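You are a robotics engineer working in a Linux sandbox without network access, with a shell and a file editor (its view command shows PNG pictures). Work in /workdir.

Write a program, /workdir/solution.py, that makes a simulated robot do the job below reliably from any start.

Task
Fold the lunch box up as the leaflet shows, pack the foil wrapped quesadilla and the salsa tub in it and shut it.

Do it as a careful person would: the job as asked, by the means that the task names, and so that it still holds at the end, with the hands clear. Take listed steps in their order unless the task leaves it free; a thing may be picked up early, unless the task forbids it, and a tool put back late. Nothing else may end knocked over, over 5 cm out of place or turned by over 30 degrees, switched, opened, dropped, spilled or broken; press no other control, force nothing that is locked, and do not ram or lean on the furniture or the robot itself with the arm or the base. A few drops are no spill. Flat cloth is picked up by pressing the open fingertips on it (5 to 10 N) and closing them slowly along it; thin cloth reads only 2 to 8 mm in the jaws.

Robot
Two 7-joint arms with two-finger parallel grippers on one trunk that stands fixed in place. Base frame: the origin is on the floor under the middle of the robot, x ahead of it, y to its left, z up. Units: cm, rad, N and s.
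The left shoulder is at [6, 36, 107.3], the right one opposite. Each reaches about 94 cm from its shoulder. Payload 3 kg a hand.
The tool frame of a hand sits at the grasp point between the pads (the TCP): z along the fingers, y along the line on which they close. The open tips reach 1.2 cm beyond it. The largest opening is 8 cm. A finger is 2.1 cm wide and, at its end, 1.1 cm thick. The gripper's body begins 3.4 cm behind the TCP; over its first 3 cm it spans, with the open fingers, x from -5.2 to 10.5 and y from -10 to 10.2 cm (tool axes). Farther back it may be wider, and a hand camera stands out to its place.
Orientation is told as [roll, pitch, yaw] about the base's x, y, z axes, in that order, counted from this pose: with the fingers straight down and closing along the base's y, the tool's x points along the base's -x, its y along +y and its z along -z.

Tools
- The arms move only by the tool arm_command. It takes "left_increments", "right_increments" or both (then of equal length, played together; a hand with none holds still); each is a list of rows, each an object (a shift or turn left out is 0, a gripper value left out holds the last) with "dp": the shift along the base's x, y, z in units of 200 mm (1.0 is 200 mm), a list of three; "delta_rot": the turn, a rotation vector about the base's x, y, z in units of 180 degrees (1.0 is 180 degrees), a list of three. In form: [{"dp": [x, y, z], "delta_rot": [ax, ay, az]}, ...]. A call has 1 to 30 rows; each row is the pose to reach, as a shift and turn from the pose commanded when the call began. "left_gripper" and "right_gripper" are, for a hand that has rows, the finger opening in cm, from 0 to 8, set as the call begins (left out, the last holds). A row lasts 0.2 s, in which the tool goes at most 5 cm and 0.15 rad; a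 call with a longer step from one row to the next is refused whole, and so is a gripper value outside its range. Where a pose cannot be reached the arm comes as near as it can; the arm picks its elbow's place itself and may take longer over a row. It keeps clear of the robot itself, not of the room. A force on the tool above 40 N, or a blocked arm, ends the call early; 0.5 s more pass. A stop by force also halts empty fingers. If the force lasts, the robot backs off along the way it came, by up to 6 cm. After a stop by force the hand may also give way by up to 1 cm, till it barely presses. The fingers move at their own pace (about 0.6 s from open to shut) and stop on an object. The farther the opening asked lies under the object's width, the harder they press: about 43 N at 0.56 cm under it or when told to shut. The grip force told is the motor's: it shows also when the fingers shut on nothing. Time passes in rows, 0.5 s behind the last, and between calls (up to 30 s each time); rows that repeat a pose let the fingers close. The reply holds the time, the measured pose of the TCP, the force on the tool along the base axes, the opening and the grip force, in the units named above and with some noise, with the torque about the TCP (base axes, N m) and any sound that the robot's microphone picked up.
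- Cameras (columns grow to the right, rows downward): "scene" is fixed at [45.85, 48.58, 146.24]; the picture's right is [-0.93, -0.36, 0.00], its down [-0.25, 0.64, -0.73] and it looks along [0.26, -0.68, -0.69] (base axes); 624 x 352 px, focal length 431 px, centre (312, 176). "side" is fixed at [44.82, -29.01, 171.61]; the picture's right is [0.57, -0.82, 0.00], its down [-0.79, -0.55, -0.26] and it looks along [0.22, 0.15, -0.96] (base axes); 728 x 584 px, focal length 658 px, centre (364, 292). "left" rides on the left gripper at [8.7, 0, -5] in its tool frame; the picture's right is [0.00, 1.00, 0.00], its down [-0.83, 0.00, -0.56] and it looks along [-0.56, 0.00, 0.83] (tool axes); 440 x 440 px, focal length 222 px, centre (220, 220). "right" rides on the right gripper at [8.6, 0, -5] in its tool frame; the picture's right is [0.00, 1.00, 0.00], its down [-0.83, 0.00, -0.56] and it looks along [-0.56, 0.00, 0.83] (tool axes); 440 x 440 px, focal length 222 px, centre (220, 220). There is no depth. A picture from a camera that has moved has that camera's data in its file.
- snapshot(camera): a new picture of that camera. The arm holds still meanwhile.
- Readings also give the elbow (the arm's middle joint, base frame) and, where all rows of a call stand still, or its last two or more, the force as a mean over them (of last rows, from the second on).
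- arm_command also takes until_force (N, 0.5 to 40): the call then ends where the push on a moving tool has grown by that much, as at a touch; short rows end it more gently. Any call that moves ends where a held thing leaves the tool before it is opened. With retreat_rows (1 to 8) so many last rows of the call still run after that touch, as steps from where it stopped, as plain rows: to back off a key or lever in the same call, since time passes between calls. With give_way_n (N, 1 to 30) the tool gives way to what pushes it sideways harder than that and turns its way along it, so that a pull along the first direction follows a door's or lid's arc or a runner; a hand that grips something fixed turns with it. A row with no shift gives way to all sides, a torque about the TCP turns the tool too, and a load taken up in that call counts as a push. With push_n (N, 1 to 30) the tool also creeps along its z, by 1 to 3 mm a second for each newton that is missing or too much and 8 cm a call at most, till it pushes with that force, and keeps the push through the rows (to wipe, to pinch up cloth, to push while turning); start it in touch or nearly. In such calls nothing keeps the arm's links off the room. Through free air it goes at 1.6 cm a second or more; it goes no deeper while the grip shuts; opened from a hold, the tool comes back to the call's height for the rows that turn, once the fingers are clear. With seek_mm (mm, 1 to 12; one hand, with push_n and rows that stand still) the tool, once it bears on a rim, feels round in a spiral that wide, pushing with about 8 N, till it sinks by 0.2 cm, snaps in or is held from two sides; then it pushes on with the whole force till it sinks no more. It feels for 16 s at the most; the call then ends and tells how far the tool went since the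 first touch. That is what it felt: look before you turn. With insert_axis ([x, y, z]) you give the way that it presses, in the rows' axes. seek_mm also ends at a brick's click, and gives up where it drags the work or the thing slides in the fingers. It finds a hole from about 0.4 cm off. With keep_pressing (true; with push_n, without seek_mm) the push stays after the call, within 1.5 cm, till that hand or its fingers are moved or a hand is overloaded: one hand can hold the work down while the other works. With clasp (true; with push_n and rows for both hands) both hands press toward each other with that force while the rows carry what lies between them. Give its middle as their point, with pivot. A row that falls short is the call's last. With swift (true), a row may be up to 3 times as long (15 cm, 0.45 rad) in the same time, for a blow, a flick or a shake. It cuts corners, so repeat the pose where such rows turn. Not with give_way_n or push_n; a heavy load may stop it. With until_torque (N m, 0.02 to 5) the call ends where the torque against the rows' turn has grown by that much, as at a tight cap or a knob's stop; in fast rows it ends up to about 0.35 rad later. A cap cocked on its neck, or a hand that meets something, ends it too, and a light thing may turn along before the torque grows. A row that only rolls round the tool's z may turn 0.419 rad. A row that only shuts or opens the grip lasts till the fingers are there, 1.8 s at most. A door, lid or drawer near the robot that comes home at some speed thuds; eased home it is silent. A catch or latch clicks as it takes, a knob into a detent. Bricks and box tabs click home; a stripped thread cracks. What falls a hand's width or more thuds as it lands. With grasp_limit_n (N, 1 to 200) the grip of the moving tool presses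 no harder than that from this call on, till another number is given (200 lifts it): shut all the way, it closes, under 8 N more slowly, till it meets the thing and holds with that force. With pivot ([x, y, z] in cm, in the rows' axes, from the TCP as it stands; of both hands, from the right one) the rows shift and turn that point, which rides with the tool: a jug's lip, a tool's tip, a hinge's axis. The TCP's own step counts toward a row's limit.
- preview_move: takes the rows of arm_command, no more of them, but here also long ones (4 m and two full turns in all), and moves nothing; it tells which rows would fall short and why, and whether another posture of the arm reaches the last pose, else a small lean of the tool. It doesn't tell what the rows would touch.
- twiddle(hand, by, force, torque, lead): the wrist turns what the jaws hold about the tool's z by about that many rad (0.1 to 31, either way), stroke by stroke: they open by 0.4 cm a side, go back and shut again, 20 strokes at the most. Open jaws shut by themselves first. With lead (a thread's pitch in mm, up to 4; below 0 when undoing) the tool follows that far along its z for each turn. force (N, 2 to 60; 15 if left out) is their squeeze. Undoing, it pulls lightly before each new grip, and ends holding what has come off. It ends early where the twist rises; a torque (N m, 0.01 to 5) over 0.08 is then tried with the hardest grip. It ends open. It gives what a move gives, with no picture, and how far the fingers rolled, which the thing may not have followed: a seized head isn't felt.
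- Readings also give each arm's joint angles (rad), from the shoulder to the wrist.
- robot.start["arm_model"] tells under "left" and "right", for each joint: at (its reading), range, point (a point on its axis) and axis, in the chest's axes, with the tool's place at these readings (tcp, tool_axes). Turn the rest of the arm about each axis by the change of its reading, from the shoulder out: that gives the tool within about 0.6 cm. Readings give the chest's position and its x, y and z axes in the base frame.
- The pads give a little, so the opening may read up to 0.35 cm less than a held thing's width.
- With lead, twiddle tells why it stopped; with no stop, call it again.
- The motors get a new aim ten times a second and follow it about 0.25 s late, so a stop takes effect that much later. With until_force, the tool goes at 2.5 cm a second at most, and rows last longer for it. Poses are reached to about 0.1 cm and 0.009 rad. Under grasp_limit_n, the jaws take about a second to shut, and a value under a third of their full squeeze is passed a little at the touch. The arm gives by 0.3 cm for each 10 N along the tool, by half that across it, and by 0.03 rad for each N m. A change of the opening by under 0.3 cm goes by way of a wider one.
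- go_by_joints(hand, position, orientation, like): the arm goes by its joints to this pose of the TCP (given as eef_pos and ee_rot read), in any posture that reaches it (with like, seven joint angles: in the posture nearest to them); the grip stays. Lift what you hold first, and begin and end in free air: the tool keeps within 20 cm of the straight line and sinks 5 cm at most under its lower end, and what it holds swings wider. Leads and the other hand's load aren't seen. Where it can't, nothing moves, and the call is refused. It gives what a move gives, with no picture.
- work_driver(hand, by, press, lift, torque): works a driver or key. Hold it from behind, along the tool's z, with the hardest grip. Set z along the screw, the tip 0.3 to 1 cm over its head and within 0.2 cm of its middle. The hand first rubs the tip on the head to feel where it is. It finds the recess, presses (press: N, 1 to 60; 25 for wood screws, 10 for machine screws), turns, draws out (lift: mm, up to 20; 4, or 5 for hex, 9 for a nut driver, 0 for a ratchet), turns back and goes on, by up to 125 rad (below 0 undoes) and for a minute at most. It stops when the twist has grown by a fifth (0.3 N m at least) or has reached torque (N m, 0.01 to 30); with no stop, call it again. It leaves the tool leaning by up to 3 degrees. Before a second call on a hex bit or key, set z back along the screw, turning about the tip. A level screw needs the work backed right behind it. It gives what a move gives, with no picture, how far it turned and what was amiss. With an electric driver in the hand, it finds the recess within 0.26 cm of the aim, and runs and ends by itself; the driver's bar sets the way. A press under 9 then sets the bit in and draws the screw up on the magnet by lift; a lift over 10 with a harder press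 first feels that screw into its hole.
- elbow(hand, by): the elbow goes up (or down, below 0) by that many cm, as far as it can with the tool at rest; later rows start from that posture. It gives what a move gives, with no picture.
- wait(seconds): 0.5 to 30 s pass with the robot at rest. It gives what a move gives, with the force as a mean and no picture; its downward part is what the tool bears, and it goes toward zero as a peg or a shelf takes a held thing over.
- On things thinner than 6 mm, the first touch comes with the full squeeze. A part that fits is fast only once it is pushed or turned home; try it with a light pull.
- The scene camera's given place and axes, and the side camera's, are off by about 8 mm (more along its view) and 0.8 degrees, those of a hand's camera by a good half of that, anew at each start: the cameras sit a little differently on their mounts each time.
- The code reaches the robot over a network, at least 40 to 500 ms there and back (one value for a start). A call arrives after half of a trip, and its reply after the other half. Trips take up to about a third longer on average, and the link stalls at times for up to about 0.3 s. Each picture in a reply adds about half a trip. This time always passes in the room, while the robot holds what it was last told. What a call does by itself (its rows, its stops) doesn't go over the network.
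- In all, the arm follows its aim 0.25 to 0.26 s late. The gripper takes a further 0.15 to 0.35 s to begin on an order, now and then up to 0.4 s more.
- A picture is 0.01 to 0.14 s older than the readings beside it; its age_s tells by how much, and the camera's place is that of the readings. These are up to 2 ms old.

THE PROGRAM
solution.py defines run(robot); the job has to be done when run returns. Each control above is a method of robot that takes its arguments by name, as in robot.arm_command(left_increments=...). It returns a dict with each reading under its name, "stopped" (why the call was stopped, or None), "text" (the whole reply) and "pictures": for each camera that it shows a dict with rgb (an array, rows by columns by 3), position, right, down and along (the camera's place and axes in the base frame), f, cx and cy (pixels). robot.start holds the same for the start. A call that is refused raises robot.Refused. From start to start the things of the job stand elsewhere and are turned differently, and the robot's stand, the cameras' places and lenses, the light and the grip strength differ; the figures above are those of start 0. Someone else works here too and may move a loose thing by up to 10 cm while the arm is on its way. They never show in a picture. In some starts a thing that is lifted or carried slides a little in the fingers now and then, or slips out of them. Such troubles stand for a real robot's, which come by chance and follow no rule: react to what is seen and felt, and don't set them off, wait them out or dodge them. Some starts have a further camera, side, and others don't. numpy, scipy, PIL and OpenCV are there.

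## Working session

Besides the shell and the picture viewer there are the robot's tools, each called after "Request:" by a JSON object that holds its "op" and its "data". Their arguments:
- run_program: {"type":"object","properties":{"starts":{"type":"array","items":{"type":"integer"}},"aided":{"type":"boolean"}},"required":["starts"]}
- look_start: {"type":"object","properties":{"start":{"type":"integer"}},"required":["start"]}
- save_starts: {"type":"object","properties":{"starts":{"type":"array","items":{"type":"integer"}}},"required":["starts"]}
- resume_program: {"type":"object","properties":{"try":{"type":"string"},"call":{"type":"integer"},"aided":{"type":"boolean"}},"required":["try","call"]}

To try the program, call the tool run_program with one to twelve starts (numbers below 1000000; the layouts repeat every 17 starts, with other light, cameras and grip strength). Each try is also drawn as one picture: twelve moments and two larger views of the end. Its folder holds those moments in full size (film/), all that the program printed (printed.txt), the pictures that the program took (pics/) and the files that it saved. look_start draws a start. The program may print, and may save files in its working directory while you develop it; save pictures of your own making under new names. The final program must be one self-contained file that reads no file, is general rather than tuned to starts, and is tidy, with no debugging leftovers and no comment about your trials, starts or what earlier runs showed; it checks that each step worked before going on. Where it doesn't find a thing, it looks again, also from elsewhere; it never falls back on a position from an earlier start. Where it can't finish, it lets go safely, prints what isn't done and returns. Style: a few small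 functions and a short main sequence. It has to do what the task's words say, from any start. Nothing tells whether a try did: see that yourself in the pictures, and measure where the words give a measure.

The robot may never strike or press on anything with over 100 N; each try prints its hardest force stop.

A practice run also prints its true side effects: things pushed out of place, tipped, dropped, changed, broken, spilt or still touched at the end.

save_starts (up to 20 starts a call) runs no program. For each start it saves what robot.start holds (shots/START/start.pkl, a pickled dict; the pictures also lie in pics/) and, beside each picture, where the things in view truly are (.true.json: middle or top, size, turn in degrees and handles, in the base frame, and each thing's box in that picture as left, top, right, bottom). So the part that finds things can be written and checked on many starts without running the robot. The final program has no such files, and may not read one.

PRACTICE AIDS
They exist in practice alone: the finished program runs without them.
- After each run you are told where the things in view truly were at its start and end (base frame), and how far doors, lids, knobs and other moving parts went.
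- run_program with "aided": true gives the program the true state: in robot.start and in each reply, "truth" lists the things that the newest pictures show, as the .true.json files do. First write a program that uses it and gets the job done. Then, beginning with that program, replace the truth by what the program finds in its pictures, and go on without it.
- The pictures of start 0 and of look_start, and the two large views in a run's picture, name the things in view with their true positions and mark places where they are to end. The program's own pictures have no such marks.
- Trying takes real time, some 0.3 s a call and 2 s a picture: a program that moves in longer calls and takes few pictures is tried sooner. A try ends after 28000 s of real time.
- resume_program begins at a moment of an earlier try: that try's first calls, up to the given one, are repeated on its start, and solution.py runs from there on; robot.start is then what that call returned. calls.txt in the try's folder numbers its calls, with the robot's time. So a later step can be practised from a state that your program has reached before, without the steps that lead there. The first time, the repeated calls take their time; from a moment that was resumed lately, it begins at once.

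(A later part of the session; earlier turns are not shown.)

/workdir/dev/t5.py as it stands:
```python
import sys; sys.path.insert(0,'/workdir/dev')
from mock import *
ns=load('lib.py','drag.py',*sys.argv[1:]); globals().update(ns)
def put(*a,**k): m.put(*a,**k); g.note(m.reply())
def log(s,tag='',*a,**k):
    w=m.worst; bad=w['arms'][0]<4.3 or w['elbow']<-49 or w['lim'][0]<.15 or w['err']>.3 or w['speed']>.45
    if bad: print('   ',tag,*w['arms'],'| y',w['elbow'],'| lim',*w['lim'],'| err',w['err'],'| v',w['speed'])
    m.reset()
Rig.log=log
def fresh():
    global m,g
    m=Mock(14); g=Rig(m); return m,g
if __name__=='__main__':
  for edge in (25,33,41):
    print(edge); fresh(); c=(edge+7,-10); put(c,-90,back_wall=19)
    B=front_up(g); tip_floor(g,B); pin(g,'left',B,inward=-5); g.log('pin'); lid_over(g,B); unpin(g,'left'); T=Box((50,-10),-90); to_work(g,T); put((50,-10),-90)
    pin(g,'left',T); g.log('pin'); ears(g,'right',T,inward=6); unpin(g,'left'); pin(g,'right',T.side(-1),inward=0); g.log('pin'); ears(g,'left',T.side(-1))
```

```bash
cd /workdir; cat dev/s4.py dev/s5.py dev/s6.py dev/s7.py; for e in 13 14 17 19 20 22 23; do echo "## e$e"; cat dev/e$e.py; done
```

```text
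H0 = hand(0, -28)
def flap_edge(B, a, over, v=-3., out=0.):
    return B.pose(np.array([8.33+10.75*cosd(a)+out, v, .15+10.75*sind(a)])+over*H0[:, 2], H0, (-np.sign(H0[0, 0]), 0, 1.2))
def flap_lift(g, h, o, B, inward, grip0):
    def grip(f):
        p, R = grip0; return p+Z*4.3*f, B.R @ rot(-Y, 6*f) @ B.R.T @ R
    g.move(**{o: [grip(0), grip(1)]}, step=1); g.log('lifted', B=B)
    edge = lambda u, z, over: B.pose(np.array([u, -3, z])+over*H0[:, 2], H0, (-np.sign(H0[0, 0]), 0, 1.2))
    fly(g, h, edge(21, 6.3, -2), inward, 3, 0); g.move(**{h: [edge(21, 6.3, 3.5), edge(19.7, 6.3, 3.5)]}, step=2)
    F = np.linspace(0, 1, 8)
    g.move(**{h: [edge(19.5-2.9*f**1.5, 6.3+.8*f, 3.3) for f in F], o: [grip(1-f) for f in F]}, step=.7); g.log('level', B=B)
    g.move(**{h: [flap_edge(B, a, np.interp(a, (40, 70), (3.3, 2))) for a in range(45, 71, 5)]}, step=1.5); g.log('flap 70', B=B)
def flap_free(g, h, B):
    g.move(**{h: [flap_edge(B, a, 2.5) for a in range(60, 29, -10)]+[flap_edge(B, 28, 2.5, out=2), flap_edge(B, 28, -5, out=2)]}, step=2); g.log('flap free', B=B)
def flap_again(g, h, B, inward):
    fly(g, h, flap_edge(B, 28, -2, out=2.5), inward, 4, 0)
    g.move(**{h: [flap_edge(B, 28, 2.8, out=2.5)]+[flap_edge(B, a, np.interp(a, (40, 70), (2.8, 2))) for a in range(30, 71, 5)]}, step=1.5); g.log('flap 70', B=B)
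def flap_stand(g, h, B):
    out = lambda a: (np.array([8.33+9*cosd(a)+.15*sind(a), -1.5, .15+9*sind(a)-.15*cosd(a)]), np.array([sind(a), 0, -cosd(a)]))
    H = lambda f: hand(-90*f, -28*(1-f), 20*f); F = np.linspace(0, 1, 13)
    g.move(**{h: [against(B, *out(72+16*f), H(f)) for f in F]}); g.log('flap 88', B=B)
def presser(B, u, v, z): return B.pose((u, v, z), hand(180, 70), (-1.05, 0, 1.2))
def press_ears(g, h, B, inward=0):
    fly(g, h, presser(B, 9.5, 2.3, 9), inward, 4, 1); exact(g, h, presser(B, 8.1, 2.3, 5.4), step=2); g.log('above', B=B)
    g.move(**{h: [g.cmd[h]]*5}, push_n=4, insert_axis=DN); g.log('touch', B=B)
    z = g.cmd[h][0][2]-presser(B, 8.1, 0, 0)[0][2]
    g.move(**{h: [presser(B, 8.1-.3*f, 2.3*(1-f), z-.5*f-.7*f*f) for f in np.linspace(0, 1, 21)[1:]]}, push_n=5, insert_axis=DN); g.log('arc', B=B)
    g.move(**{h: [g.cmd[h]]*5}, push_n=16, insert_axis=DN, keep_pressing=True); g.log('pressed', B=B)
def hand_to(g, h, o, P, inward):
    fly(g, h, P(-1), inward, 3, 2.5); exact(g, h, P(2.2), step=2); g.move(**{h: [P(2.2)]*2}, grip=0); g.log('both')
    let_go(g, o)
def flap_face(B, a, r=9., v=-3.): return np.array([8.33+r*cosd(a)+.15*sind(a), v, .15+r*sind(a)-.15*cosd(a)]), np.array([sind(a), 0, -cosd(a)])
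def flap_over(g, h, B, top=108):
    at = lambda a: against(B, *flap_face(B, a), H0)
    g.move(**{h: [at(a) for a in range(72, top+1, 6)]}, step=1.5); g.log('flap top', B=B)
    p, R = flap_edge(B, 42, 2, out=1.5)
    g.move(**{h: [at(a) for a in range(100, 69, -10)]+[flap_edge(B, a, 2) for a in (60, 50)]+[(p, R), (p-R[:, 2]*7, R)]}, step=2); g.log('flap free', B=B)
def clamp(B, u, v, z, G=6.2):
    H = hand(180, 75); return B.pose((u, v, z), H, (-1.05, np.sign(H[1, 1])*G/2, 1.2))
def clamp_walls(g, h, B, inward):
    fly(g, h, clamp(B, 14, 11, 7.5), inward, 4, 6.2)
    g.move(**{h: [clamp(B, 8, 11, 5.9), clamp(B, 8, 6.2, 5.9)]}, step=1.5); g.log('forward', B=B)
    exact(g, h, clamp(B, 7.5, 5.45, 4.9), step=.6); g.log('above', B=B)
    g.move(**{h: [g.cmd[h]]*8}, push_n=15, insert_axis=DN, keep_pressing=True); g.log('pressed', B=B)
def flap_up(g, h, B, inward):
    H = lambda a: hand(270, 0, np.interp(a, (35, 70), (32, 20)))
    edge = lambda a, out=0: B.pose(np.array([8.33+10.75*cosd(a)+out, -1.5, .15+10.75*sind(a)-2]), H(a), (0, 1.9*np.sign(-H(a)[0, 1]), 1.2))
    fly(g, h, edge(32, 2), inward, 6, 0)
    g.move(**{h: [edge(a) for a in range(32, 73, 8)]+[against(B, *flap_face(B, a, v=-1.5), H(a)) for a in (80, 88)]}, step=1.5); g.log('flap 88', B=B)
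def finger_on(B, q, n, H, gap, at=0., reach=1.5):
    """the inner finger bears on the plane through q from the n side; at: how far from its tip it is level with q"""
    k = -np.sign(H[0, 1]); P = lambda y, d: np.array([0, k*(gap/2+y*(1.1+.41*d)), 1.2-d]); T = P(1, at) if at else P(.5, 0)
    V = (np.array([P(0, 0), P(1, 0), P(1, at or reach)])-T) @ H.T
    return B.pose(q+n*(-V @ n).max(), H, T)
def roll_path(B, G=5., v=-.7):
    up = [finger_on(B, *flap_face(B, a, 10.75, v), hand(270, 0, 20), G, 1.6) for a in (*range(30, 86, 8), 90)]
    def over(b):
        w = min(.75*b, 70); c = np.array([8.33-.7*sind(w), v, 5.24+.7*cosd(w)]); n = np.array([cosd(b), 0, sind(b)])
        return finger_on(B, c+np.interp(b, (90, 145), (3.5, 3.4))*np.array([-sind(b), 0, cosd(b)])+.15*n, n, hand(270, 0, np.interp(b, (40, 100), (20, 4))), G)
    return up, over
def roll_over(g, h, B, inward):
    up, over = roll_path(B); p, R = up[0]
    fly(g, h, (p+B.R @ [1.5, 0, 0], R), inward, 6, 5)
    g.move(**{h: up}, step=1.5); g.log('flap 90', B=B)
    for top in (50, 90, 120, 140):
        g.move(**{h: [over(b) for b in range({50: 10, 90: 60, 120: 100, 140: 130}[top], top+1, 10)]}, step=1); g.log(f'b {top}', B=B)
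    at = lambda u, z: B.pose((u, -1, z), hand(270, 0, 1))
    g.move(**{h: at(8, 1.9)}, step=.5); g.log('centred', B=B)
    for gap in (3.8, 2.8, 2, 1.4):
        g.move(**{h: [at(8, 1.9)]*2}, grip=gap); g.log(f'gap {gap}', B=B); say([l for l in g.r['text'].split('\n') if 'ound' in l or 'lick' in l])
    g.move(**{h: [at(8, 1.9)]*3}, grip=0); g.log('shut', B=B); say(g.r['text'][-400:])
    g.move(**{h: [at(8, 1.9)]*3}, grip=3); g.log('open', B=B)
def touch(B, q, n, H, gap=0.):
    k = np.sign(H[:, 1] @ n); V = np.array([(x, -k*y*(1.1+.41*d), -d) for x in (-1, 1) for y in ((0,) if gap else (-1, 1)) for d in (0, 1.5)]) @ H.T
    return B.pose(q+n*(-V @ n).max(), H, (0, k*gap/2, 1.2))
def key(a, table): T = np.array(table, float); return [np.interp(a, T[:, 0], c) for c in T.T[1:]]
#            ear  cam lean roll r    z
PAD = [(-18, 5, -30, 0, 4.2, 2.8), (0, 0, -30, 0, 4.1, 2.8), (30, -15, -30, 8, 3.8, 2.7), (60, -65, -30, 15, 3.6, 2.7), (90, -75, -28, 20, 3.6, 2.8)]
SHUT = {1: [(40, -80, -31, 12, 3.6, 2.8), (80, -88, -31, 14, 3.5, 2.8), (120, -95, -26, 20, 3.3, 3.0), (168, -98, -23, 23, 3.1, 3.0)],
        -1: [(0, -30, -22, 10, 3.3, 2.6), (70, -60, -22, 20, 3.3, 2.8)]}
def ear_at2(B, s, wall, a, table, gap=0.):
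    cam, lean, roll, r, z = key(a, table); lean += (88-wall)*.35*(table is SHUT[1])*np.clip((a-60)/60, 0, 1)
    return touch(B, *ear_at(s, wall, a, r, z), hand(cam, lean, roll), gap)
def off(B, pose, d): return pose[0]+B.R @ np.asarray(d, float), pose[1]
def ear_start(g, h, B, wall, inward):
    at = lambda a: ear_at2(B, 1, wall, a, PAD, 7); P = at(-18)
    fly(g, h, off(B, P, (5, 0, 3)), inward, 5, 7); g.move(**{h: [off(B, P, (2.5, 0, .5)), P]}, step=3); g.log('behind', B=B)
    g.move(**{h: [at(a) for a in range(-10, 101, 10)]}, step=1.5); g.log('pad 100', B=B)
    P = at(50); g.move(**{h: [at(a) for a in range(90, 49, -10)]+[off(B, P, (2, 0, 5.5))]}, step=2.5); g.log('pad free', B=B)
def ear_over(g, h, B, s, wall, start, top, inward=None):
    at = lambda a: ear_at2(B, s, wall, a, SHUT[s]); P = at(start)
    if inward is None: g.move(**{h: [off(B, P, (1, 0, 5))]*2}, grip=0); g.move(**{h: P}, step=3)
    else: fly(g, h, off(B, P, (4, 0, 6)), inward, 0, 0); g.move(**{h: [off(B, P, (1, 0, 4)), P]}, step=3)
    g.move(**{h: [at(a) for a in np.linspace(start, top, 15)]}, step=1.2); g.log(f'ear {s} top', B=B)
    P = at(.42*top); g.move(**{h: [at(a) for a in np.linspace(top, .42*top, 8)]+[off(B, P, (1, 0, 5))]}, step=2.5); g.log('ear free', B=B)
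def holder(B, a, d=1.8): return wall_grip(B, -4.2, a, depth=d, lean=-33)
def take(g, h, P, inward, d=1.8):
    fly(g, h, P(-1), inward, 3, 3); exact(g, h, P(d), step=2); g.move(**{h: [P(d)]*2}, grip=0); g.log('taken')
def heard(g): return ' '.join(l for l in g.r['text'].split('\n') if 'heard' in l)
def roll_in(g, h, B, inward):
    up, over = roll_path(B); up = up[1:]; p, R = up[0]
    fly(g, h, (p+B.R @ [1.5, 0, 0], R), inward, 6, 5)
    g.move(**{h: up}, step=1.5); g.log('flap 90', B=B)
    g.move(**{h: [over(b) for b in range(10, 91, 10)]}, step=1); g.log('b 90', B=B)
    g.move(**{h: [over(b) for b in range(100, 141, 10)]}, step=1); g.log('b 140', B=B)
    at = lambda u, z: B.pose((u, -.7, z), hand(270, 0, 2))
    g.move(**{h: at(8, 1.9)}, step=.5)
    for gap in (3.2, 1.4): g.move(**{h: [at(8, 1.9)]*2}, grip=gap); g.log(f'gap {gap} '+heard(g), B=B)
def click(g, h, B):
    exact(g, h, B.pose((8, -.7, 1.15), hand(270, 0, 0)), step=.3)
    g.move(**{h: [g.cmd[h]]*3}, grip=.85); g.log('pinch '+heard(g), B=B)
    g.move(**{h: [g.cmd[h]]*12}, push_n=28); g.log('push '+heard(g), B=B)
    g.move(**{h: [g.cmd[h]]*3}, grip=3); g.log('open '+heard(g), B=B); sync(g, h); shift(g, h, Z*7)
def bear(B, q, n, H, gap=0., side=None, reach=1.5):
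    """a fingertip over q bears on the panel that faces n; side: the way to the working finger, None for both shut"""
    k = 0 if side is None else np.sign(H[:, 1] @ side); T = np.array([0, k*(gap/2+.55), 1.2])
    V = np.array([(x, y*(.55 if k else 1.1)+(y*k >= 0)*y*.41*d, -d) for x in (-1, 1) for y in (-1, 1) for d in (0, reach)]) @ H.T
    return B.pose(q+n*(-V @ n).max(), H, T)
HINGE = np.array([0, 5.53, 5.18])
def along(a): return np.array([0, -sind(a), cosd(a)])
def hold_flap(g, h, B, inward):
    P = lambda d: B.pose(HINGE+[-3.5, 0, 0]+along(-3)*(14.6-d), hand(180, -12))
    fly(g, h, P(-1), inward, 3, 4); g.move(**{h: P(3)}, step=2); hold(g, h, 2, grip=0); g.log('flap held', B=B)
def wing(g, h, B, inward):
    H = hand(180, 70); c = HINGE+along(-3)*6.5+[7.2, 0, 0]
    def at(e):
        n = np.array([sind(e), cosd(e), 0]); return bear(B, c+3*np.array([cosd(e), -sind(e), 0])+.15*n, n, H, 4, -Y)
    P = off(B, at(0), (0, 1.2, 0))
    fly(g, h, off(B, P, (5, 0, 0)), inward, 6, 4)
    g.move(**{h: [P]+[at(e) for e in range(0, 91, 10)]}, step=1.5); g.log('wing 90', B=B)
    g.move(**{h: [at(e) for e in range(99, 136, 9)]}, step=1.5); g.log('wing 135', B=B)
    g.move(**{h: [B.pose(c+[-2.5, -.2, 0], H)]*4}, step=.5, grip=0, grasp_limit_n=15); g.log('wing pinched', B=B)
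def wing_free(g, h, B):
    hold(g, h, 2, grip=5, grasp_limit_n=200); shift(g, h, B.R @ [8, 0, 1], step=2); g.log('wing free', B=B)
VG = 3.5
def vee(B, lid, flap, roll):
    b = 90-lid+roll; H = rot(X, roll) @ hand(0, -8)
    return B.pose(HINGE+[1, 0, 0]+along(lid)*(10.17+.15*np.tan(np.radians(flap/2))-VG*sind(flap-b)/sind(flap))+.15*along(lid-90), H, (0, np.sign(H[1, 1])*VG/2, 1.2))
def tuck(g, h, B, inward):
    H = rot(X, -30) @ hand(0, -8); c = HINGE+[1, 0, 0]+along(-3)*10.17
    at = lambda a: bear(B, c+3.3*along(a-3)+.15*along(a-93), along(a-93), H, VG, -Y)
    fly(g, h, off(B, at(0), (0, 1.5, 0)), inward, 5, VG)
    g.move(**{h: [at(a) for a in range(0, 101, 10)]+[vee(B, -3, 110, -30)]}, step=1.5); g.log('tucked', B=B)
def pin_wall(g, h, B):
    P = lambda u, z: B.pose((u, 0, z), hand(180, 80), (-1.05, 0, 1.2))
    g.move(**{h: [P(13, 9), P(8.2, 7)]}, grip=6, step=2.5); exact(g, h, P(8.15, 5.9))
    hold(g, h, 8, push_n=15, insert_axis=DN, keep_pressing=True); g.log('pinned', B=B)
SHUTTING = [(-3, 110, -30), (60, 112, 15), (68, 110, 14), (76, 100, 9), (84, 92, 3), (91.5, 90, 0)]
def shut(g, h, B):
    for A in (range(0, 31, 5), range(35, 56, 5), (60, 63), (66, 69), (72, 76), (80, 84, 88, 91.5)):
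        g.move(**{h: [vee(B, a, *key(a, SHUTTING)) for a in A]}, step=1.2); g.log(f'lid {A[-1]} '+heard(g), B=B)
    shift(g, h, Z*2, step=.5); shift(g, h, Z*8); g.log('released', B=B)
def pick(g, h, c, yaw, width):
    P = lambda z: (np.r_[c[:2], 74+z], rot(Z, yaw) @ hand(180))
    fly(g, h, P(5), 0, 8, min(8, width+2.5)); exact(g, h, P(1.9), step=2)
    hold(g, h, 3, grip=0, grasp_limit_n=15); g.log('picked'); g.move(**{h: P(10)})
def lay(g, h, B, u, v, width):
    P = lambda z, u=u: B.pose((u, v, z-1.2), hand(270))
    g.move(**{h: [P(10), P(5)]}); exact(g, h, P(2.35), step=1); g.log('down', B=B)
    hold(g, h, 2, grip=width+.6, grasp_limit_n=200); g.log('laid', B=B); g.move(**{h: P(5)}, step=1.5)
def pack(g, h, B):
    t = g.truth['salsa tub']; pick(g, h, t['centre'], 0, 4.2); lay(g, h, B, -2, -.5, 4.2)
    P = lambda u, z: B.pose((u, -.5, z-1.2), hand(270))
    g.move(**{h: P(2.2, 5)}, grip=0); hold(g, h, 2); g.move(**{h: [P(2.2, 2.35), P(-.7, 2.35), P(0, 2.35), P(0, 10)]}, step=1.5); g.log('pushed', B=B)
    t = g.truth['foil wrapped quesadilla']; yaw = (t['yaw']+90) % 180-90
    pick(g, h, np.array(t['centre'])-rot(Z, yaw) @ X*.7, yaw, 4.7); lay(g, h, B, 2, -.45, 4.7); shift(g, h, Z*8)
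## e13
def run(robot):
    g = Rig(robot)
    try:
        place(g, Box((32.2, -9), -90)); g.log('placed')
        B = front_up(g); tip_floor(g, B)
        B = truebox(g); pin(g, 'left', B, inward=-5); g.log('pinned', B=B)
        lid_over(g, B); unpin(g, 'left'); T = Box((50, -10), -90); to_work(g, T)
        B = truebox(g); pin(g, 'left', B); g.log('pinned', B=B); ears(g, 'right', B, inward=6); unpin(g, 'left'); g.log('ears')
    except Halt: say([l for l in g.r['text'].split('\n') if 'lean' in l])
## e14
def run(robot):
    g = Rig(robot)
    try:
        unpin(g, 'left'); B = Box((50, -10), -90); to_work(g, B); M = B.side(-1)
        front_ear(g, 'right', B, 2); back_ear(g, 'right', B)
        hand_over(g, 'right', 'left', M, -1)
        front_ear(g, 'left', M, -10); back_ear(g, 'left', M); g.log('ears done')
        side_up(g, 'left', 'right', M, -10); roll_over(g, 'left', M)
    except Halt: say([l for l in g.r['text'].split('\n') if 'lean' in l])
## e17
def run(robot):
    g = Rig(robot)
    try:
        g.log('start'); B = Box((50, -10), -90); M = B.side(-1)
        flap_lift(g, 'right', 'left', B, 2, grip_at(B, 78)); g.move(left=grip_at(B, 72), turn=.07)
        flap_over(g, 'right', B); g.move(left=grip_at(B, 80), turn=.07)
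        W = lambda a, d=2.2: wall_grip(M, -3.6, a, depth=d, lean=-2)
        hand_to(g, 'right', 'left', lambda d: W(80, d), -1)
        front_ear(g, 'left', M, -10); back_ear(g, 'left', M)
        g.move(right=W(90), turn=.05); g.log('ears done', B=M)
        clamp_walls(g, 'left', M, -4); let_go(g, 'right'); g.log('let go', B=B); B = truebox(g)
        flap_up(g, 'right', B, 2); roll_over(g, 'right', B)
    except Halt: say([l for l in g.r['text'].split('\n') if 'lean' in l])
## e19
def snd(g, tag):
    s = [l for l in g.r['text'].split('\n') if not l.startswith(('left', 'right', 'time_s', 'chest', 'stops so'))]
    t = g.truth; B = truebox(g)
    say(tag, B.local(g.meas('right')[0]), B.R.T @ g.force('right'), 'L', g.force('left')[2], 'g', g.r['right_finger_gap'], 'gf', g.r['right_grasp_force'], [t['lunch box '+n]['now'] for n in ('right outer wall', 'right wall top', 'right inner wall', 'front wall', 'back wall')], ' '.join(s)[:200])
def run(robot):
    g = Rig(robot)
    try:
        B = truebox(g)
        g.move(right=[g.cmd['right']]*2, grip=1.4); sync(g, 'right'); sync(g, 'left')
        g.move(left=[g.cmd['left']]*3, grip=5.8, push_n=3, insert_axis=DN); snd(g, 'closer')
        for top in (90.5, 89, 86):
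            g.move(right=[g.cmd['right']]*2, grip=1.4); sync(g, 'right')
            shift(g, 'right', Z*1); exact(g, 'right', truebox(g).pose((8, -1, 1.15), hand(270, 0, 0)), step=.3)
            for i in range(8):
                if g.truth['lunch box front wall']['now'] < top: break
                shift(g, 'left', Z*.1, step=.1); snd(g, 'clamp up')
            g.move(right=[g.cmd['right']]*3, grip=.85); snd(g, 'pinch')
            g.move(right=[g.cmd['right']]*12, push_n=28); snd(g, 'push')
        g.move(right=[g.cmd['right']]*3, grip=3); snd(g, 'open')
    except Halt: say([l for l in g.r['text'].split('\n') if 'lean' in l])
## e20
def run(robot):
    g = Rig(robot)
    try:
        B = truebox(g); M = B.side(-1); g.log('start', B=B)
        shift(g, 'right', Z*7); shift(g, 'left', M.R @ [7, 0, 1.5]); shift(g, 'left', M.R @ [3, 0, 8]); g.log('free', B=B)
        take(g, 'right', lambda d: holder(M, 88, d), -4); g.log('held', B=M)
        T = Box((54, -17), -90, k=-1); g.move(right=[off(M, holder(M, 88), Z*.3), off(T, holder(T, 88), Z*.3), holder(T, 88)], step=2); M = T; g.log('carried', B=M)
        ear_over(g, 'left', M, 1, 85, 35, 163, (1, -.3)); ear_over(g, 'left', M, -1, 87, 55, 168, -10)
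        flap_lift(g, 'left', 'right', M, -10, holder(M, 88)); flap_over(g, 'left', M, 88)
        roll_in(g, 'left', M, -4); let_go(g, 'right', 9); click(g, 'left', M)
    except Halt: say([l for l in g.r['text'].split('\n') if 'lean' in l])
## e22
def run(robot):
    g = Rig(robot)
    try:
        M = truebox(g).side(-1); B = Box((48, -3), -90); g.log('start', B=M)
        p, R = g.cmd['left']; d = B.o-M.o; g.move(left=[(p+Z*1.3, R), (p+d+Z*1.3, R), (p+d+Z*.7, R)], step=2.5); let_go(g, 'left', 8); g.log('moved', B=B)
        g.move(left=(np.array([48, 22, 98.]), R)); B = truebox(g); M = B.side(-1)
        pack(g, 'right', B); say([(n, B.local(g.truth[n]['centre']), g.truth[n]['yaw']) for n in ('salsa tub', 'foil wrapped quesadilla')])
        shift(g, 'right', [0, -22, 6]); hold_flap(g, 'left', B, -5); wing(g, 'right', B, 0); let_go(g, 'left', 5, 4)
        shift(g, 'left', [0, 18, 0]); wing(g, 'left', M, -4); wing_free(g, 'right', B); tuck(g, 'right', B, 0)
        wing_free(g, 'left', M); pin_wall(g, 'left', M); shut(g, 'right', B)
        shift(g, 'left', Z*1.5, step=.5); shift(g, 'left', [0, 8, 8]); g.log('end', B=B)
    except Halt: say([l for l in g.r['text'].split('\n') if 'lean' in l])
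## e23
def run(robot):
    g = Rig(robot)
    try:
        B = Box((48.1, -3.1), -90); h = 'right'
        P = lambda z, u=-2, v=-.5: B.pose((u, v, z-1.2), hand(270))
        def tq(tag):
            hold(g, h, 3); g.log(tag+f" T{B.R.T @ g.r['right_wrist_torque']} tub{B.local(g.truth['salsa tub']['centre'])}", B=B)
        g.move(right=[P(10, 22, -3), P(10, v=-3)]); tq('front'); g.move(right=P(5)); tq('5')
        for z in (4, 3.4, 3, 2.7, 2.4, 2.2): g.move(right=P(z), step=.5); tq(str(z))
    except Halt: say([l for l in g.r['text'].split('\n') if 'lean' in l])
```

```bash
cd /workdir; cat dev/model.py dev/mock.py dev/t20.py dev/common.py dev/outline.py
```

```text
import numpy as np, cv2, itertools
from scipy.spatial import ConvexHull
from scipy.spatial.transform import Rotation as Rot
np.set_printoptions(precision=2, suppress=True, linewidth=200)
DOWN = np.diag([-1., 1., -1.]); X, Y, Z = np.eye(3)
def rot(axis, deg):
    a = np.asarray(axis, float); return Rot.from_rotvec(a/np.linalg.norm(a)*np.radians(deg)).as_matrix()
def hand(cam, lean=0., roll=0.): return rot(Z, cam+180) @ rot(Y, lean) @ rot(X, roll) @ DOWN
class Hull:
    def __init__(s, name, P, raw=None):
        s.name = name
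        if raw: s.V, s.E, s.S, s.edges = raw; return
        P = np.asarray(P, float); h = ConvexHull(P); s.V = P
        s.E = np.unique(h.equations.round(5), axis=0)
        ed = {}
        for t, eq in zip(h.simplices, h.equations):
            for a, b in itertools.combinations(sorted(t), 2): ed.setdefault((a, b), []).append(eq[:3])
        s.edges = [k for k, n in ed.items() if n[0] @ n[1] < 0.9999]
        s.S = np.vstack([np.linspace(P[a], P[b], int(np.linalg.norm(P[a]-P[b])/0.25)+2) for a, b in s.edges])
    def at(s, p, R):
        n = s.E[:, :3] @ R.T
        return Hull(s.name, None, (s.V @ R.T+p, np.c_[n, s.E[:, 3]-n @ p], s.S @ R.T+p, s.edges))
    def sd(s, P): return (P @ s.E[:, :3].T+s.E[:, 3]).max(1)
def dist(a, b):
    if (np.maximum(a.V.min(0)-b.V.max(0), b.V.min(0)-a.V.max(0))).max() > 4: return 4.
    return min(a.sd(b.S).min(), b.sd(a.S).min())
def cub(x, y, z): return list(itertools.product(x, y, z))
def cyl(r, z0, z1, n=12): return [(r*np.cos(a), r*np.sin(a), z) for a in np.arange(n)*2*np.pi/n for z in (z0, z1)]
FING = [Hull('f+' if k > 0 else 'f-', cub((-1., 1.), (0, k*1.1), (1.2,))+cub((-1.05, 1.05), (0, k*2.5), (-2.2, -3.4))) for k in (1, -1)]
cam = np.array(cub((-1.3, 1.3), (-1.4, 1.4), (-2.8, 0))) @ rot(Y, -34).T+[8.7, 0, -5]
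BODY = [Hull('body', cub((-2, 2), (-9.6, 9.6), (-3.4,))+cub((-2.2, 2.2), (-10.2, 10.2), (-4.5, -10.9))+cub((-3.1, 3.1), (-2, 2), (-9.5, -11))),
        Hull('bbox', cub((-5.2, -2.8), (-1.8, 1.8), (-4.3, -8.2))), Hull('cam', cam),
        Hull('stalk', cub((3,), (-.5, .5), (-9, -10))+cub((9,), (-.5, .5), (-6.7, -7.7))), Hull('l7', cyl(4.5, -11, -27))]
def hand_hulls(p, R, gap=0):
    return [FING[0].at(p+R[:, 1]*gap/2, R), FING[1].at(p-R[:, 1]*gap/2, R)]+[h.at(p, R) for h in BODY]
def at_tip(q, R, T=(0, 0, 1.2), gap=0): return hand_hulls(np.asarray(q, float)-R @ np.asarray(T, float), R, gap)
def slab(name, poly): return Hull(name, [(u, v, w) for u, v in poly for w in (0, .3)])
def rect(u0, u1, v0, v1): return [(u0, v0), (u1, v0), (u1, v1), (u0, v1)]
HZ = 0.15
PAN = {'floor': (None, None, None, rect(-8.2, 8.2, -5.15, 5.15)),
       'FW': ('floor', (0, -5.27), -X, rect(-7.9, 7.9, -10.2, -5.4)), 'BW': ('floor', (0, 5.27), X, rect(-7.9, 7.9, 5.4, 10.2)),
       'LID': ('BW', (0, 10.31), X, rect(-7.1, 7.1, 10.45, 20.35)),
       'TF': ('LID', (0, 20.48), X, [(-6.7, 20.6), (6.7, 20.6), (6.7, 23), (6, 24.3), (4.6, 24.95), (-4.6, 24.95), (-6, 24.3), (-6.7, 23)])}
for S, k in (('L', -1), ('R', 1)):
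    m = lambda P: [(k*u, v) for u, v in P]; ax = -k*Y
    ear = [(8.15, 5.55), (12.5, 5.55), (12.87, 5.95), (12.87, 8.55), (10.4, 10.05), (8.15, 10.2)]
    PAN[S+'OW'] = ('floor', (k*8.33, 0), ax, m(rect(8.45, 13.3, -5.4, 5.4)))
    PAN[S+'WT'] = (S+'OW', (k*13.42, 0), ax, m(rect(13.45, 14.1, -5.05, 5.05)))
    PAN[S+'IW'] = (S+'WT', (k*14.12, 0), ax, m([(14.25, -5.05), (19.06, -4.7), (19.06, 4.7), (14.25, 5.05)]))
    PAN[S+'FE'] = ('FW', (k*8., 0), ax, m([(u, -v) for u, v in ear])); PAN[S+'BE'] = ('BW', (k*8., 0), ax, m(ear))
    PAN[S+'LW'] = ('LID', (k*7.2, 0), ax, m([(7.35, 10.6), (8.6, 11), (10, 12.7), (11.35, 15), (11.35, 18.5), (7.35, 19.8)]))
SL = {n: slab(n, p[3]) for n, p in PAN.items()}
def frames(ang):
    F = {}
    for n, (par, piv, ax, _) in PAN.items():
        if par is None: F[n] = (np.zeros(3), np.eye(3)); continue
        c = np.array([*piv, HZ]); R = rot(ax, ang.get(n, 0)); p0, R0 = F[par]
        F[n] = (p0+R0 @ (c-R @ c), R0 @ R)
    return F
def card(**ang): return [SL[n].at(*f) for n, f in frames(ang).items()]
def on(n, u, v, w=0., **ang):
    p, R = frames(ang)[n]; return p+R @ np.array([u, v, w])
def clear(A, B, lim=0.6, skip=()):
    return {f'{a.name}/{b.name}': round(float(d), 2) for a in A for b in B if a.name != b.name+'x' and (a.name, b.name) not in skip and (d := dist(a, b)) < lim}
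def low(A, lim=0.6): return {h.name: round(float(h.V[:, 2].min()), 2) for h in A if h.V[:, 2].min() < lim}
def draw(groups, name='/tmp/m.png', views=((0, 0), (90, 0), (0, 90)), s=11, c=(0, 2, 8), size=480):
    ims = []
    for az, el in views:
        Rv = (rot(Z, az) @ rot(X, -el)).T; im = np.full((size, size, 3), 255, np.uint8)
        pr = lambda P: np.stack([size/2+s*((P-c) @ Rv.T)[..., 0], size/2-s*((P-c) @ Rv.T)[..., 2]], -1).round().astype(int)
        for G, col in zip(groups, [(0, 0, 0), (0, 0, 220), (220, 0, 0), (0, 150, 0)]):
            for h in G:
                q = pr(h.V)
                for a, b in h.edges: cv2.line(im, tuple(map(int, q[a])), tuple(map(int, q[b])), col, 1, cv2.LINE_AA)
        ims.append(im)
    if name: cv2.imwrite(name, np.hstack(ims))
    return np.hstack(ims)
"""kinematic stand-in for the robot: postures, joint limits, elbow, arm-arm distance"""
import pickle, numpy as np
from scipy.spatial.transform import Rotation as Rot
DOWN = np.diag([-1., 1., -1.])
def rv(a, t):
    K = np.array([[0, -a[2], a[1]], [a[2], 0, -a[0]], [-a[1], a[0], 0]]); return np.eye(3)+np.sin(t)*K+(1-np.cos(t))*K @ K
class Mock:
    class Refused(Exception): pass
    def __init__(s, st=14):
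        S = pickle.load(open(f'/workdir/shots/{st}/start.pkl', 'rb')); s.S = S; s.M = S['arm_model']; s.CH = np.array(S['chest position'])
        s.q = {h: np.array(S[h+'_joint angles']) for h in ('left', 'right')}; s.gap = dict(left=8, right=8)
        s.A = {h: (np.array(m['axis'])/np.linalg.norm(m['axis'], axis=1)[:, None], np.array(m['point'])) for h, m in s.M.items() if h in s.q}
        s.cmd = {h: s.fk(h, s.q[h])[:2] for h in s.q}; s.t = 0; s.truth = []; s.reset(); s.start = {**S, **s.reply()}; s.hook = None
    def reset(s): s.worst = dict(arms=(99,), elbow=99, lim=(9,), err=0, speed=0)
    def fk(s, h, q):
        m = s.M[h]; R = np.eye(3); t = np.zeros(3); a = []; p = []
        for ax, pt, d in zip(*s.A[h], q-m['at']):
            a.append(R @ ax); p.append(R @ pt+t); r = rv(ax, d); t = t+R @ (pt-r @ pt); R = R @ r
        P = R @ m['tcp']+t; a = np.array(a); p = np.array(p)
        return P+s.CH, Rot.from_matrix(R @ np.array(m['tool_axes']).T).as_matrix(), np.c_[np.cross(a, P-p), a*20].T, a, p+s.CH
    def solve(s, h, q, P, R, like=None, n=5):
        rg = np.array(s.M[h]['range']); q = q.copy()
        for i in range(n):
            p, r, J = s.fk(h, q)[:3]; e = np.r_[P-p, 20*Rot.from_matrix(R @ r.T).as_rotvec()]
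            if like is None and np.abs(e).max() < .02: break
            for k in range(2):
                Ji = J.T @ np.linalg.inv(J @ J.T+np.eye(6)*.05); d = Ji @ e
                if like is not None and i < n-10: d += (np.eye(7)-Ji @ J) @ (like-q)*.3
                d *= min(1, .25/max(1e-9, np.abs(d).max())); bad = (q+d < rg[:, 0]) | (q+d > rg[:, 1])
                if not bad.any(): break
                J = J*~bad
            q = np.clip(q+d, rg[:, 0], rg[:, 1])
        return q, np.linalg.norm(e)
    def balls(s, h, q):
        P, R, _, a, p = s.fk(h, q); E, W = p[3], p[4]; f = a[4]*np.sign(a[4] @ (W-E)); a6 = a[5]; z = R[:, 2]; out = []
        def cap(n, u, v, r): out.extend((n, c, r) for c in np.linspace(u, v, int(np.linalg.norm(u-v)/2.5)+2))
        cap('elbow', E-6*a[3], E+6*a[3], 6); cap('fore', W-34*f, W-21*f, 6); cap('fork', W-20*f+6*a6, W+8*a6, 4.8); cap('l6', W-2*a6, W+5*a6, 5.2)
        cap('l7', P-25*z, P-13*z, 5); cap('hand', P-7*z-8*R[:, 1], P-7*z+8*R[:, 1], 4); cap('cam', P-7*z+9*R[:, 0], P-8*z, 1.8)
        return [o[0] for o in out], np.array([o[1] for o in out]), np.array([o[2] for o in out])
    def apart(s, q=None):
        q = q or s.q; (n, c, r), (m, d, t) = [s.balls(h, q[h]) for h in ('left', 'right')]
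        D = np.linalg.norm(c[:, None]-d, axis=2)-r[:, None]-t
        H = np.isin(n, ('hand', 'cam'))[:, None] & np.isin(m, ('hand', 'cam')); D = D+H*30
        i, j = np.unravel_index(D.argmin(), D.shape); return round(D[i, j], 1), n[i], m[j]
    def check(s):
        w = s.worst; w['arms'] = min(w['arms'], s.apart()); n, c, r = s.balls('right', s.q['right']); w['elbow'] = min(w['elbow'], round((c[:, 1]-r).min(), 1))
        for h, q in s.q.items():
            rg = np.array(s.M[h]['range']); d = np.minimum(q-rg[:, 0], rg[:, 1]-q); w['lim'] = min(w['lim'], (round(d.min(), 2), h[0], int(d.argmin())+1))
        if s.hook: s.hook(s)
    def reply(s):
        r = dict(stopped=None, text='', time_s=s.t, truth=s.truth, pictures={})
        for h, q in s.q.items():
            p, R = s.cmd[h]
            r.update({h+'_eef_pos': p, h+'_ee_rot': Rot.from_matrix(R @ DOWN).as_euler('xyz'), h+'_contact_force': np.zeros(3), h+'_finger_gap': s.gap[h], h+'_joint angles': q, h+'_grasp_force': 0, h+'_elbow': s.fk(h, q)[4][3], h+'_wrist_torque': np.zeros(3)})
        return r
    def arm_command(s, **a):
        hs = [h for h in s.q if h+'_increments' in a]; c0 = dict(s.cmd)
        for h in hs: s.gap[h] = a.get(h+'_gripper', s.gap[h])
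        for i in range(len(a[hs[0]+'_increments'])):
            for h in hs:
                row = a[h+'_increments'][i]; s.cmd[h] = (c0[h][0]+20*np.array(row.get('dp', [0]*3)), Rot.from_rotvec(np.pi*np.array(row.get('delta_rot', [0]*3))).as_matrix() @ c0[h][1])
                q, e = s.solve(h, s.q[h], *s.cmd[h], n=8); s.worst['speed'] = max(s.worst['speed'], round(np.abs(q-s.q[h]).max(), 2)); s.q[h] = q; s.worst['err'] = max(s.worst['err'], round(e, 1))
            s.t += .2; s.check()
        s.t += .6; return s.reply()
    def go_by_joints(s, hand, position, orientation, like):
        s.cmd[hand] = (np.array(position), Rot.from_euler('xyz', orientation).as_matrix() @ DOWN); q0 = s.q[hand]
        q, e = s.solve(hand, np.array(like), *s.cmd[hand], like=np.array(like), n=80); s.worst['err'] = max(s.worst['err'], round(e, 1)); keep = s.cmd[hand]
        for f in np.linspace(0, 1, 9)[1:]: s.q[hand] = q0+(q-q0)*f; s.cmd[hand] = s.fk(hand, s.q[hand])[:2]; s.check()
        s.cmd[hand] = keep; s.t += 2; return s.reply()
    def preview_move(s, **a): return s.reply()
    def put(s, c, yaw, **ang):
        s.truth = [dict(name='lunch box', centre=list(c), yaw=yaw, tilt=0)]+[dict(name='lunch box '+k.replace('_', ' '), now=v) for k, v in ang.items()]
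def load(*files):
    ns = {}; exec('\n'.join(open('/workdir/dev/'+f).read() for f in files).replace("open('log.txt', 'w')", "open('/tmp/log.txt', 'w')"), ns); return ns
import sys; sys.path.insert(0,'/workdir/dev')
from t5 import *
import model as md
B=Box((0,0),0,0); M=B.side(-1)
LOCK=dict(FW=87,BW=87,**{s+k:90 for s in 'LR' for k in ('OW','WT','IW','FE','BE')})
def named(A,p):
    for h in A: h.name=p+h.name
    return A
pinch=named(md.hand_hulls(*M.pose(HINGE+along(-3)*6.5+[4.7,-.2,0],hand(180,70)),.6),'P')
pinw=named(md.hand_hulls(*M.pose((8.15,0,5.4),hand(180,80),(-1.05,0,1.2)),6),'W')
print(md.clear(pinch,md.card(LLW=178,RLW=90,TF=110,**LOCK),.7),md.low(pinw,5))
for a in (-3,15,30,45,60,68,76,84,91.5):
    f,r=key(a,SHUTTING); A=md.hand_hulls(*vee(B,a,f,r),VG); C=md.card(LID=a+3,TF=f,LLW=90,RLW=90,**LOCK)
    print(a,md.clear(A,C+pinw+(pinch if a<0 else []),.8),md.clear(pinw,[c for c in C if c.name in('LID','TF','LLW')],.6),md.clear([c for c in C if c.name=='TF'],[c for c in C if c.name=='FW'],2))
m,g=fresh(); put((54,-17.2),-90); B=truebox(g); M=B.side(-1)
joints_to(g,'left',M.pose((8,-.7,1.15),hand(270,0,0)),-4); joints_to(g,'right',off(M,holder(M,88),(-5,0,7)),-4)
put((48,-3),-90); m.truth+=[dict(name='salsa tub',centre=[52,-32.6,75],yaw=0),dict(name='foil wrapped quesadilla',centre=[40.9,-37.6,75],yaw=-6)]
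m.reset(); m.start={**m.start,**m.reply()}; run(m)
import pickle,json,glob,numpy as np,cv2
from PIL import Image
def load(i): return pickle.load(open(f'/workdir/shots/{i}/start.pkl','rb'))
def truth(i):
    d={}
    for f in glob.glob(f'/workdir/shots/{i}/pics/*.true.json'):
        for t in json.load(open(f))['things']: d[t['name']]=t
    return d
def proj(p,P):
    d=np.asarray(P,float)-p['position']
    z=d@p['along']
    return np.stack([p['cx']+p['f']*(d@p['right'])/z,p['cy']+p['f']*(d@p['down'])/z],-1)
def ortho(p,x0,x1,y0,y1,s,z=74.0):
    # image: up = +x, left = +y
    xs=np.arange(x1,x0,-1/s); ys=np.arange(y1,y0,-1/s)
    X,Y=np.meshgrid(xs,ys,indexing='ij')
    uv=proj(p,np.stack([X,Y,np.full_like(X,z)],-1)).astype(np.float32)
    return cv2.remap(p['rgb'],uv[...,0]-.5,uv[...,1]-.5,cv2.INTER_LINEAR)
import sys; sys.path.insert(0,'/workdir/dev')
from common import *
def boxortho(p,c,yaw,s=25,z=74.3):
    us=np.arange(-21,21,1/s); vs=np.arange(27,-13,-1/s)
    U,V=np.meshgrid(us,vs)
    a=np.radians(yaw)
    P=np.stack([c[0]+U*np.cos(a)-V*np.sin(a),c[1]+U*np.sin(a)+V*np.cos(a),np.full_like(U,z)],-1)
    uv=proj(p,P).astype(np.float32)
    return cv2.remap(p['rgb'],uv[...,0]-.5,uv[...,1]-.5,cv2.INTER_CUBIC)
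if __name__=='__main__':
    for i in range(17):
        T=truth(i); b=T['lunch box']; c=np.array(b['centre'][:2])
        ax=[t['axis'] for n,t in T.items() if 'axis' in t]
        a=np.radians(b['yaw']); M=np.array([[np.cos(a),np.sin(a)],[-np.sin(a),np.cos(a)]])
        if i in (0,1,4,13):
          for n,t in T.items():
            if 'pivot' in t: print(i,n,(M@(np.array(t['pivot'][:2])-c)).round(2),(M@(np.array(t['centre'][:2])-c)).round(2),t['shut_open'])
    i=5;T=truth(i); b=T['lunch box']
    im=boxortho(load(i)['pictures']['side'],b['centre'],b['yaw']).copy()
    Image.fromarray(im).save('/tmp/a.png')
```

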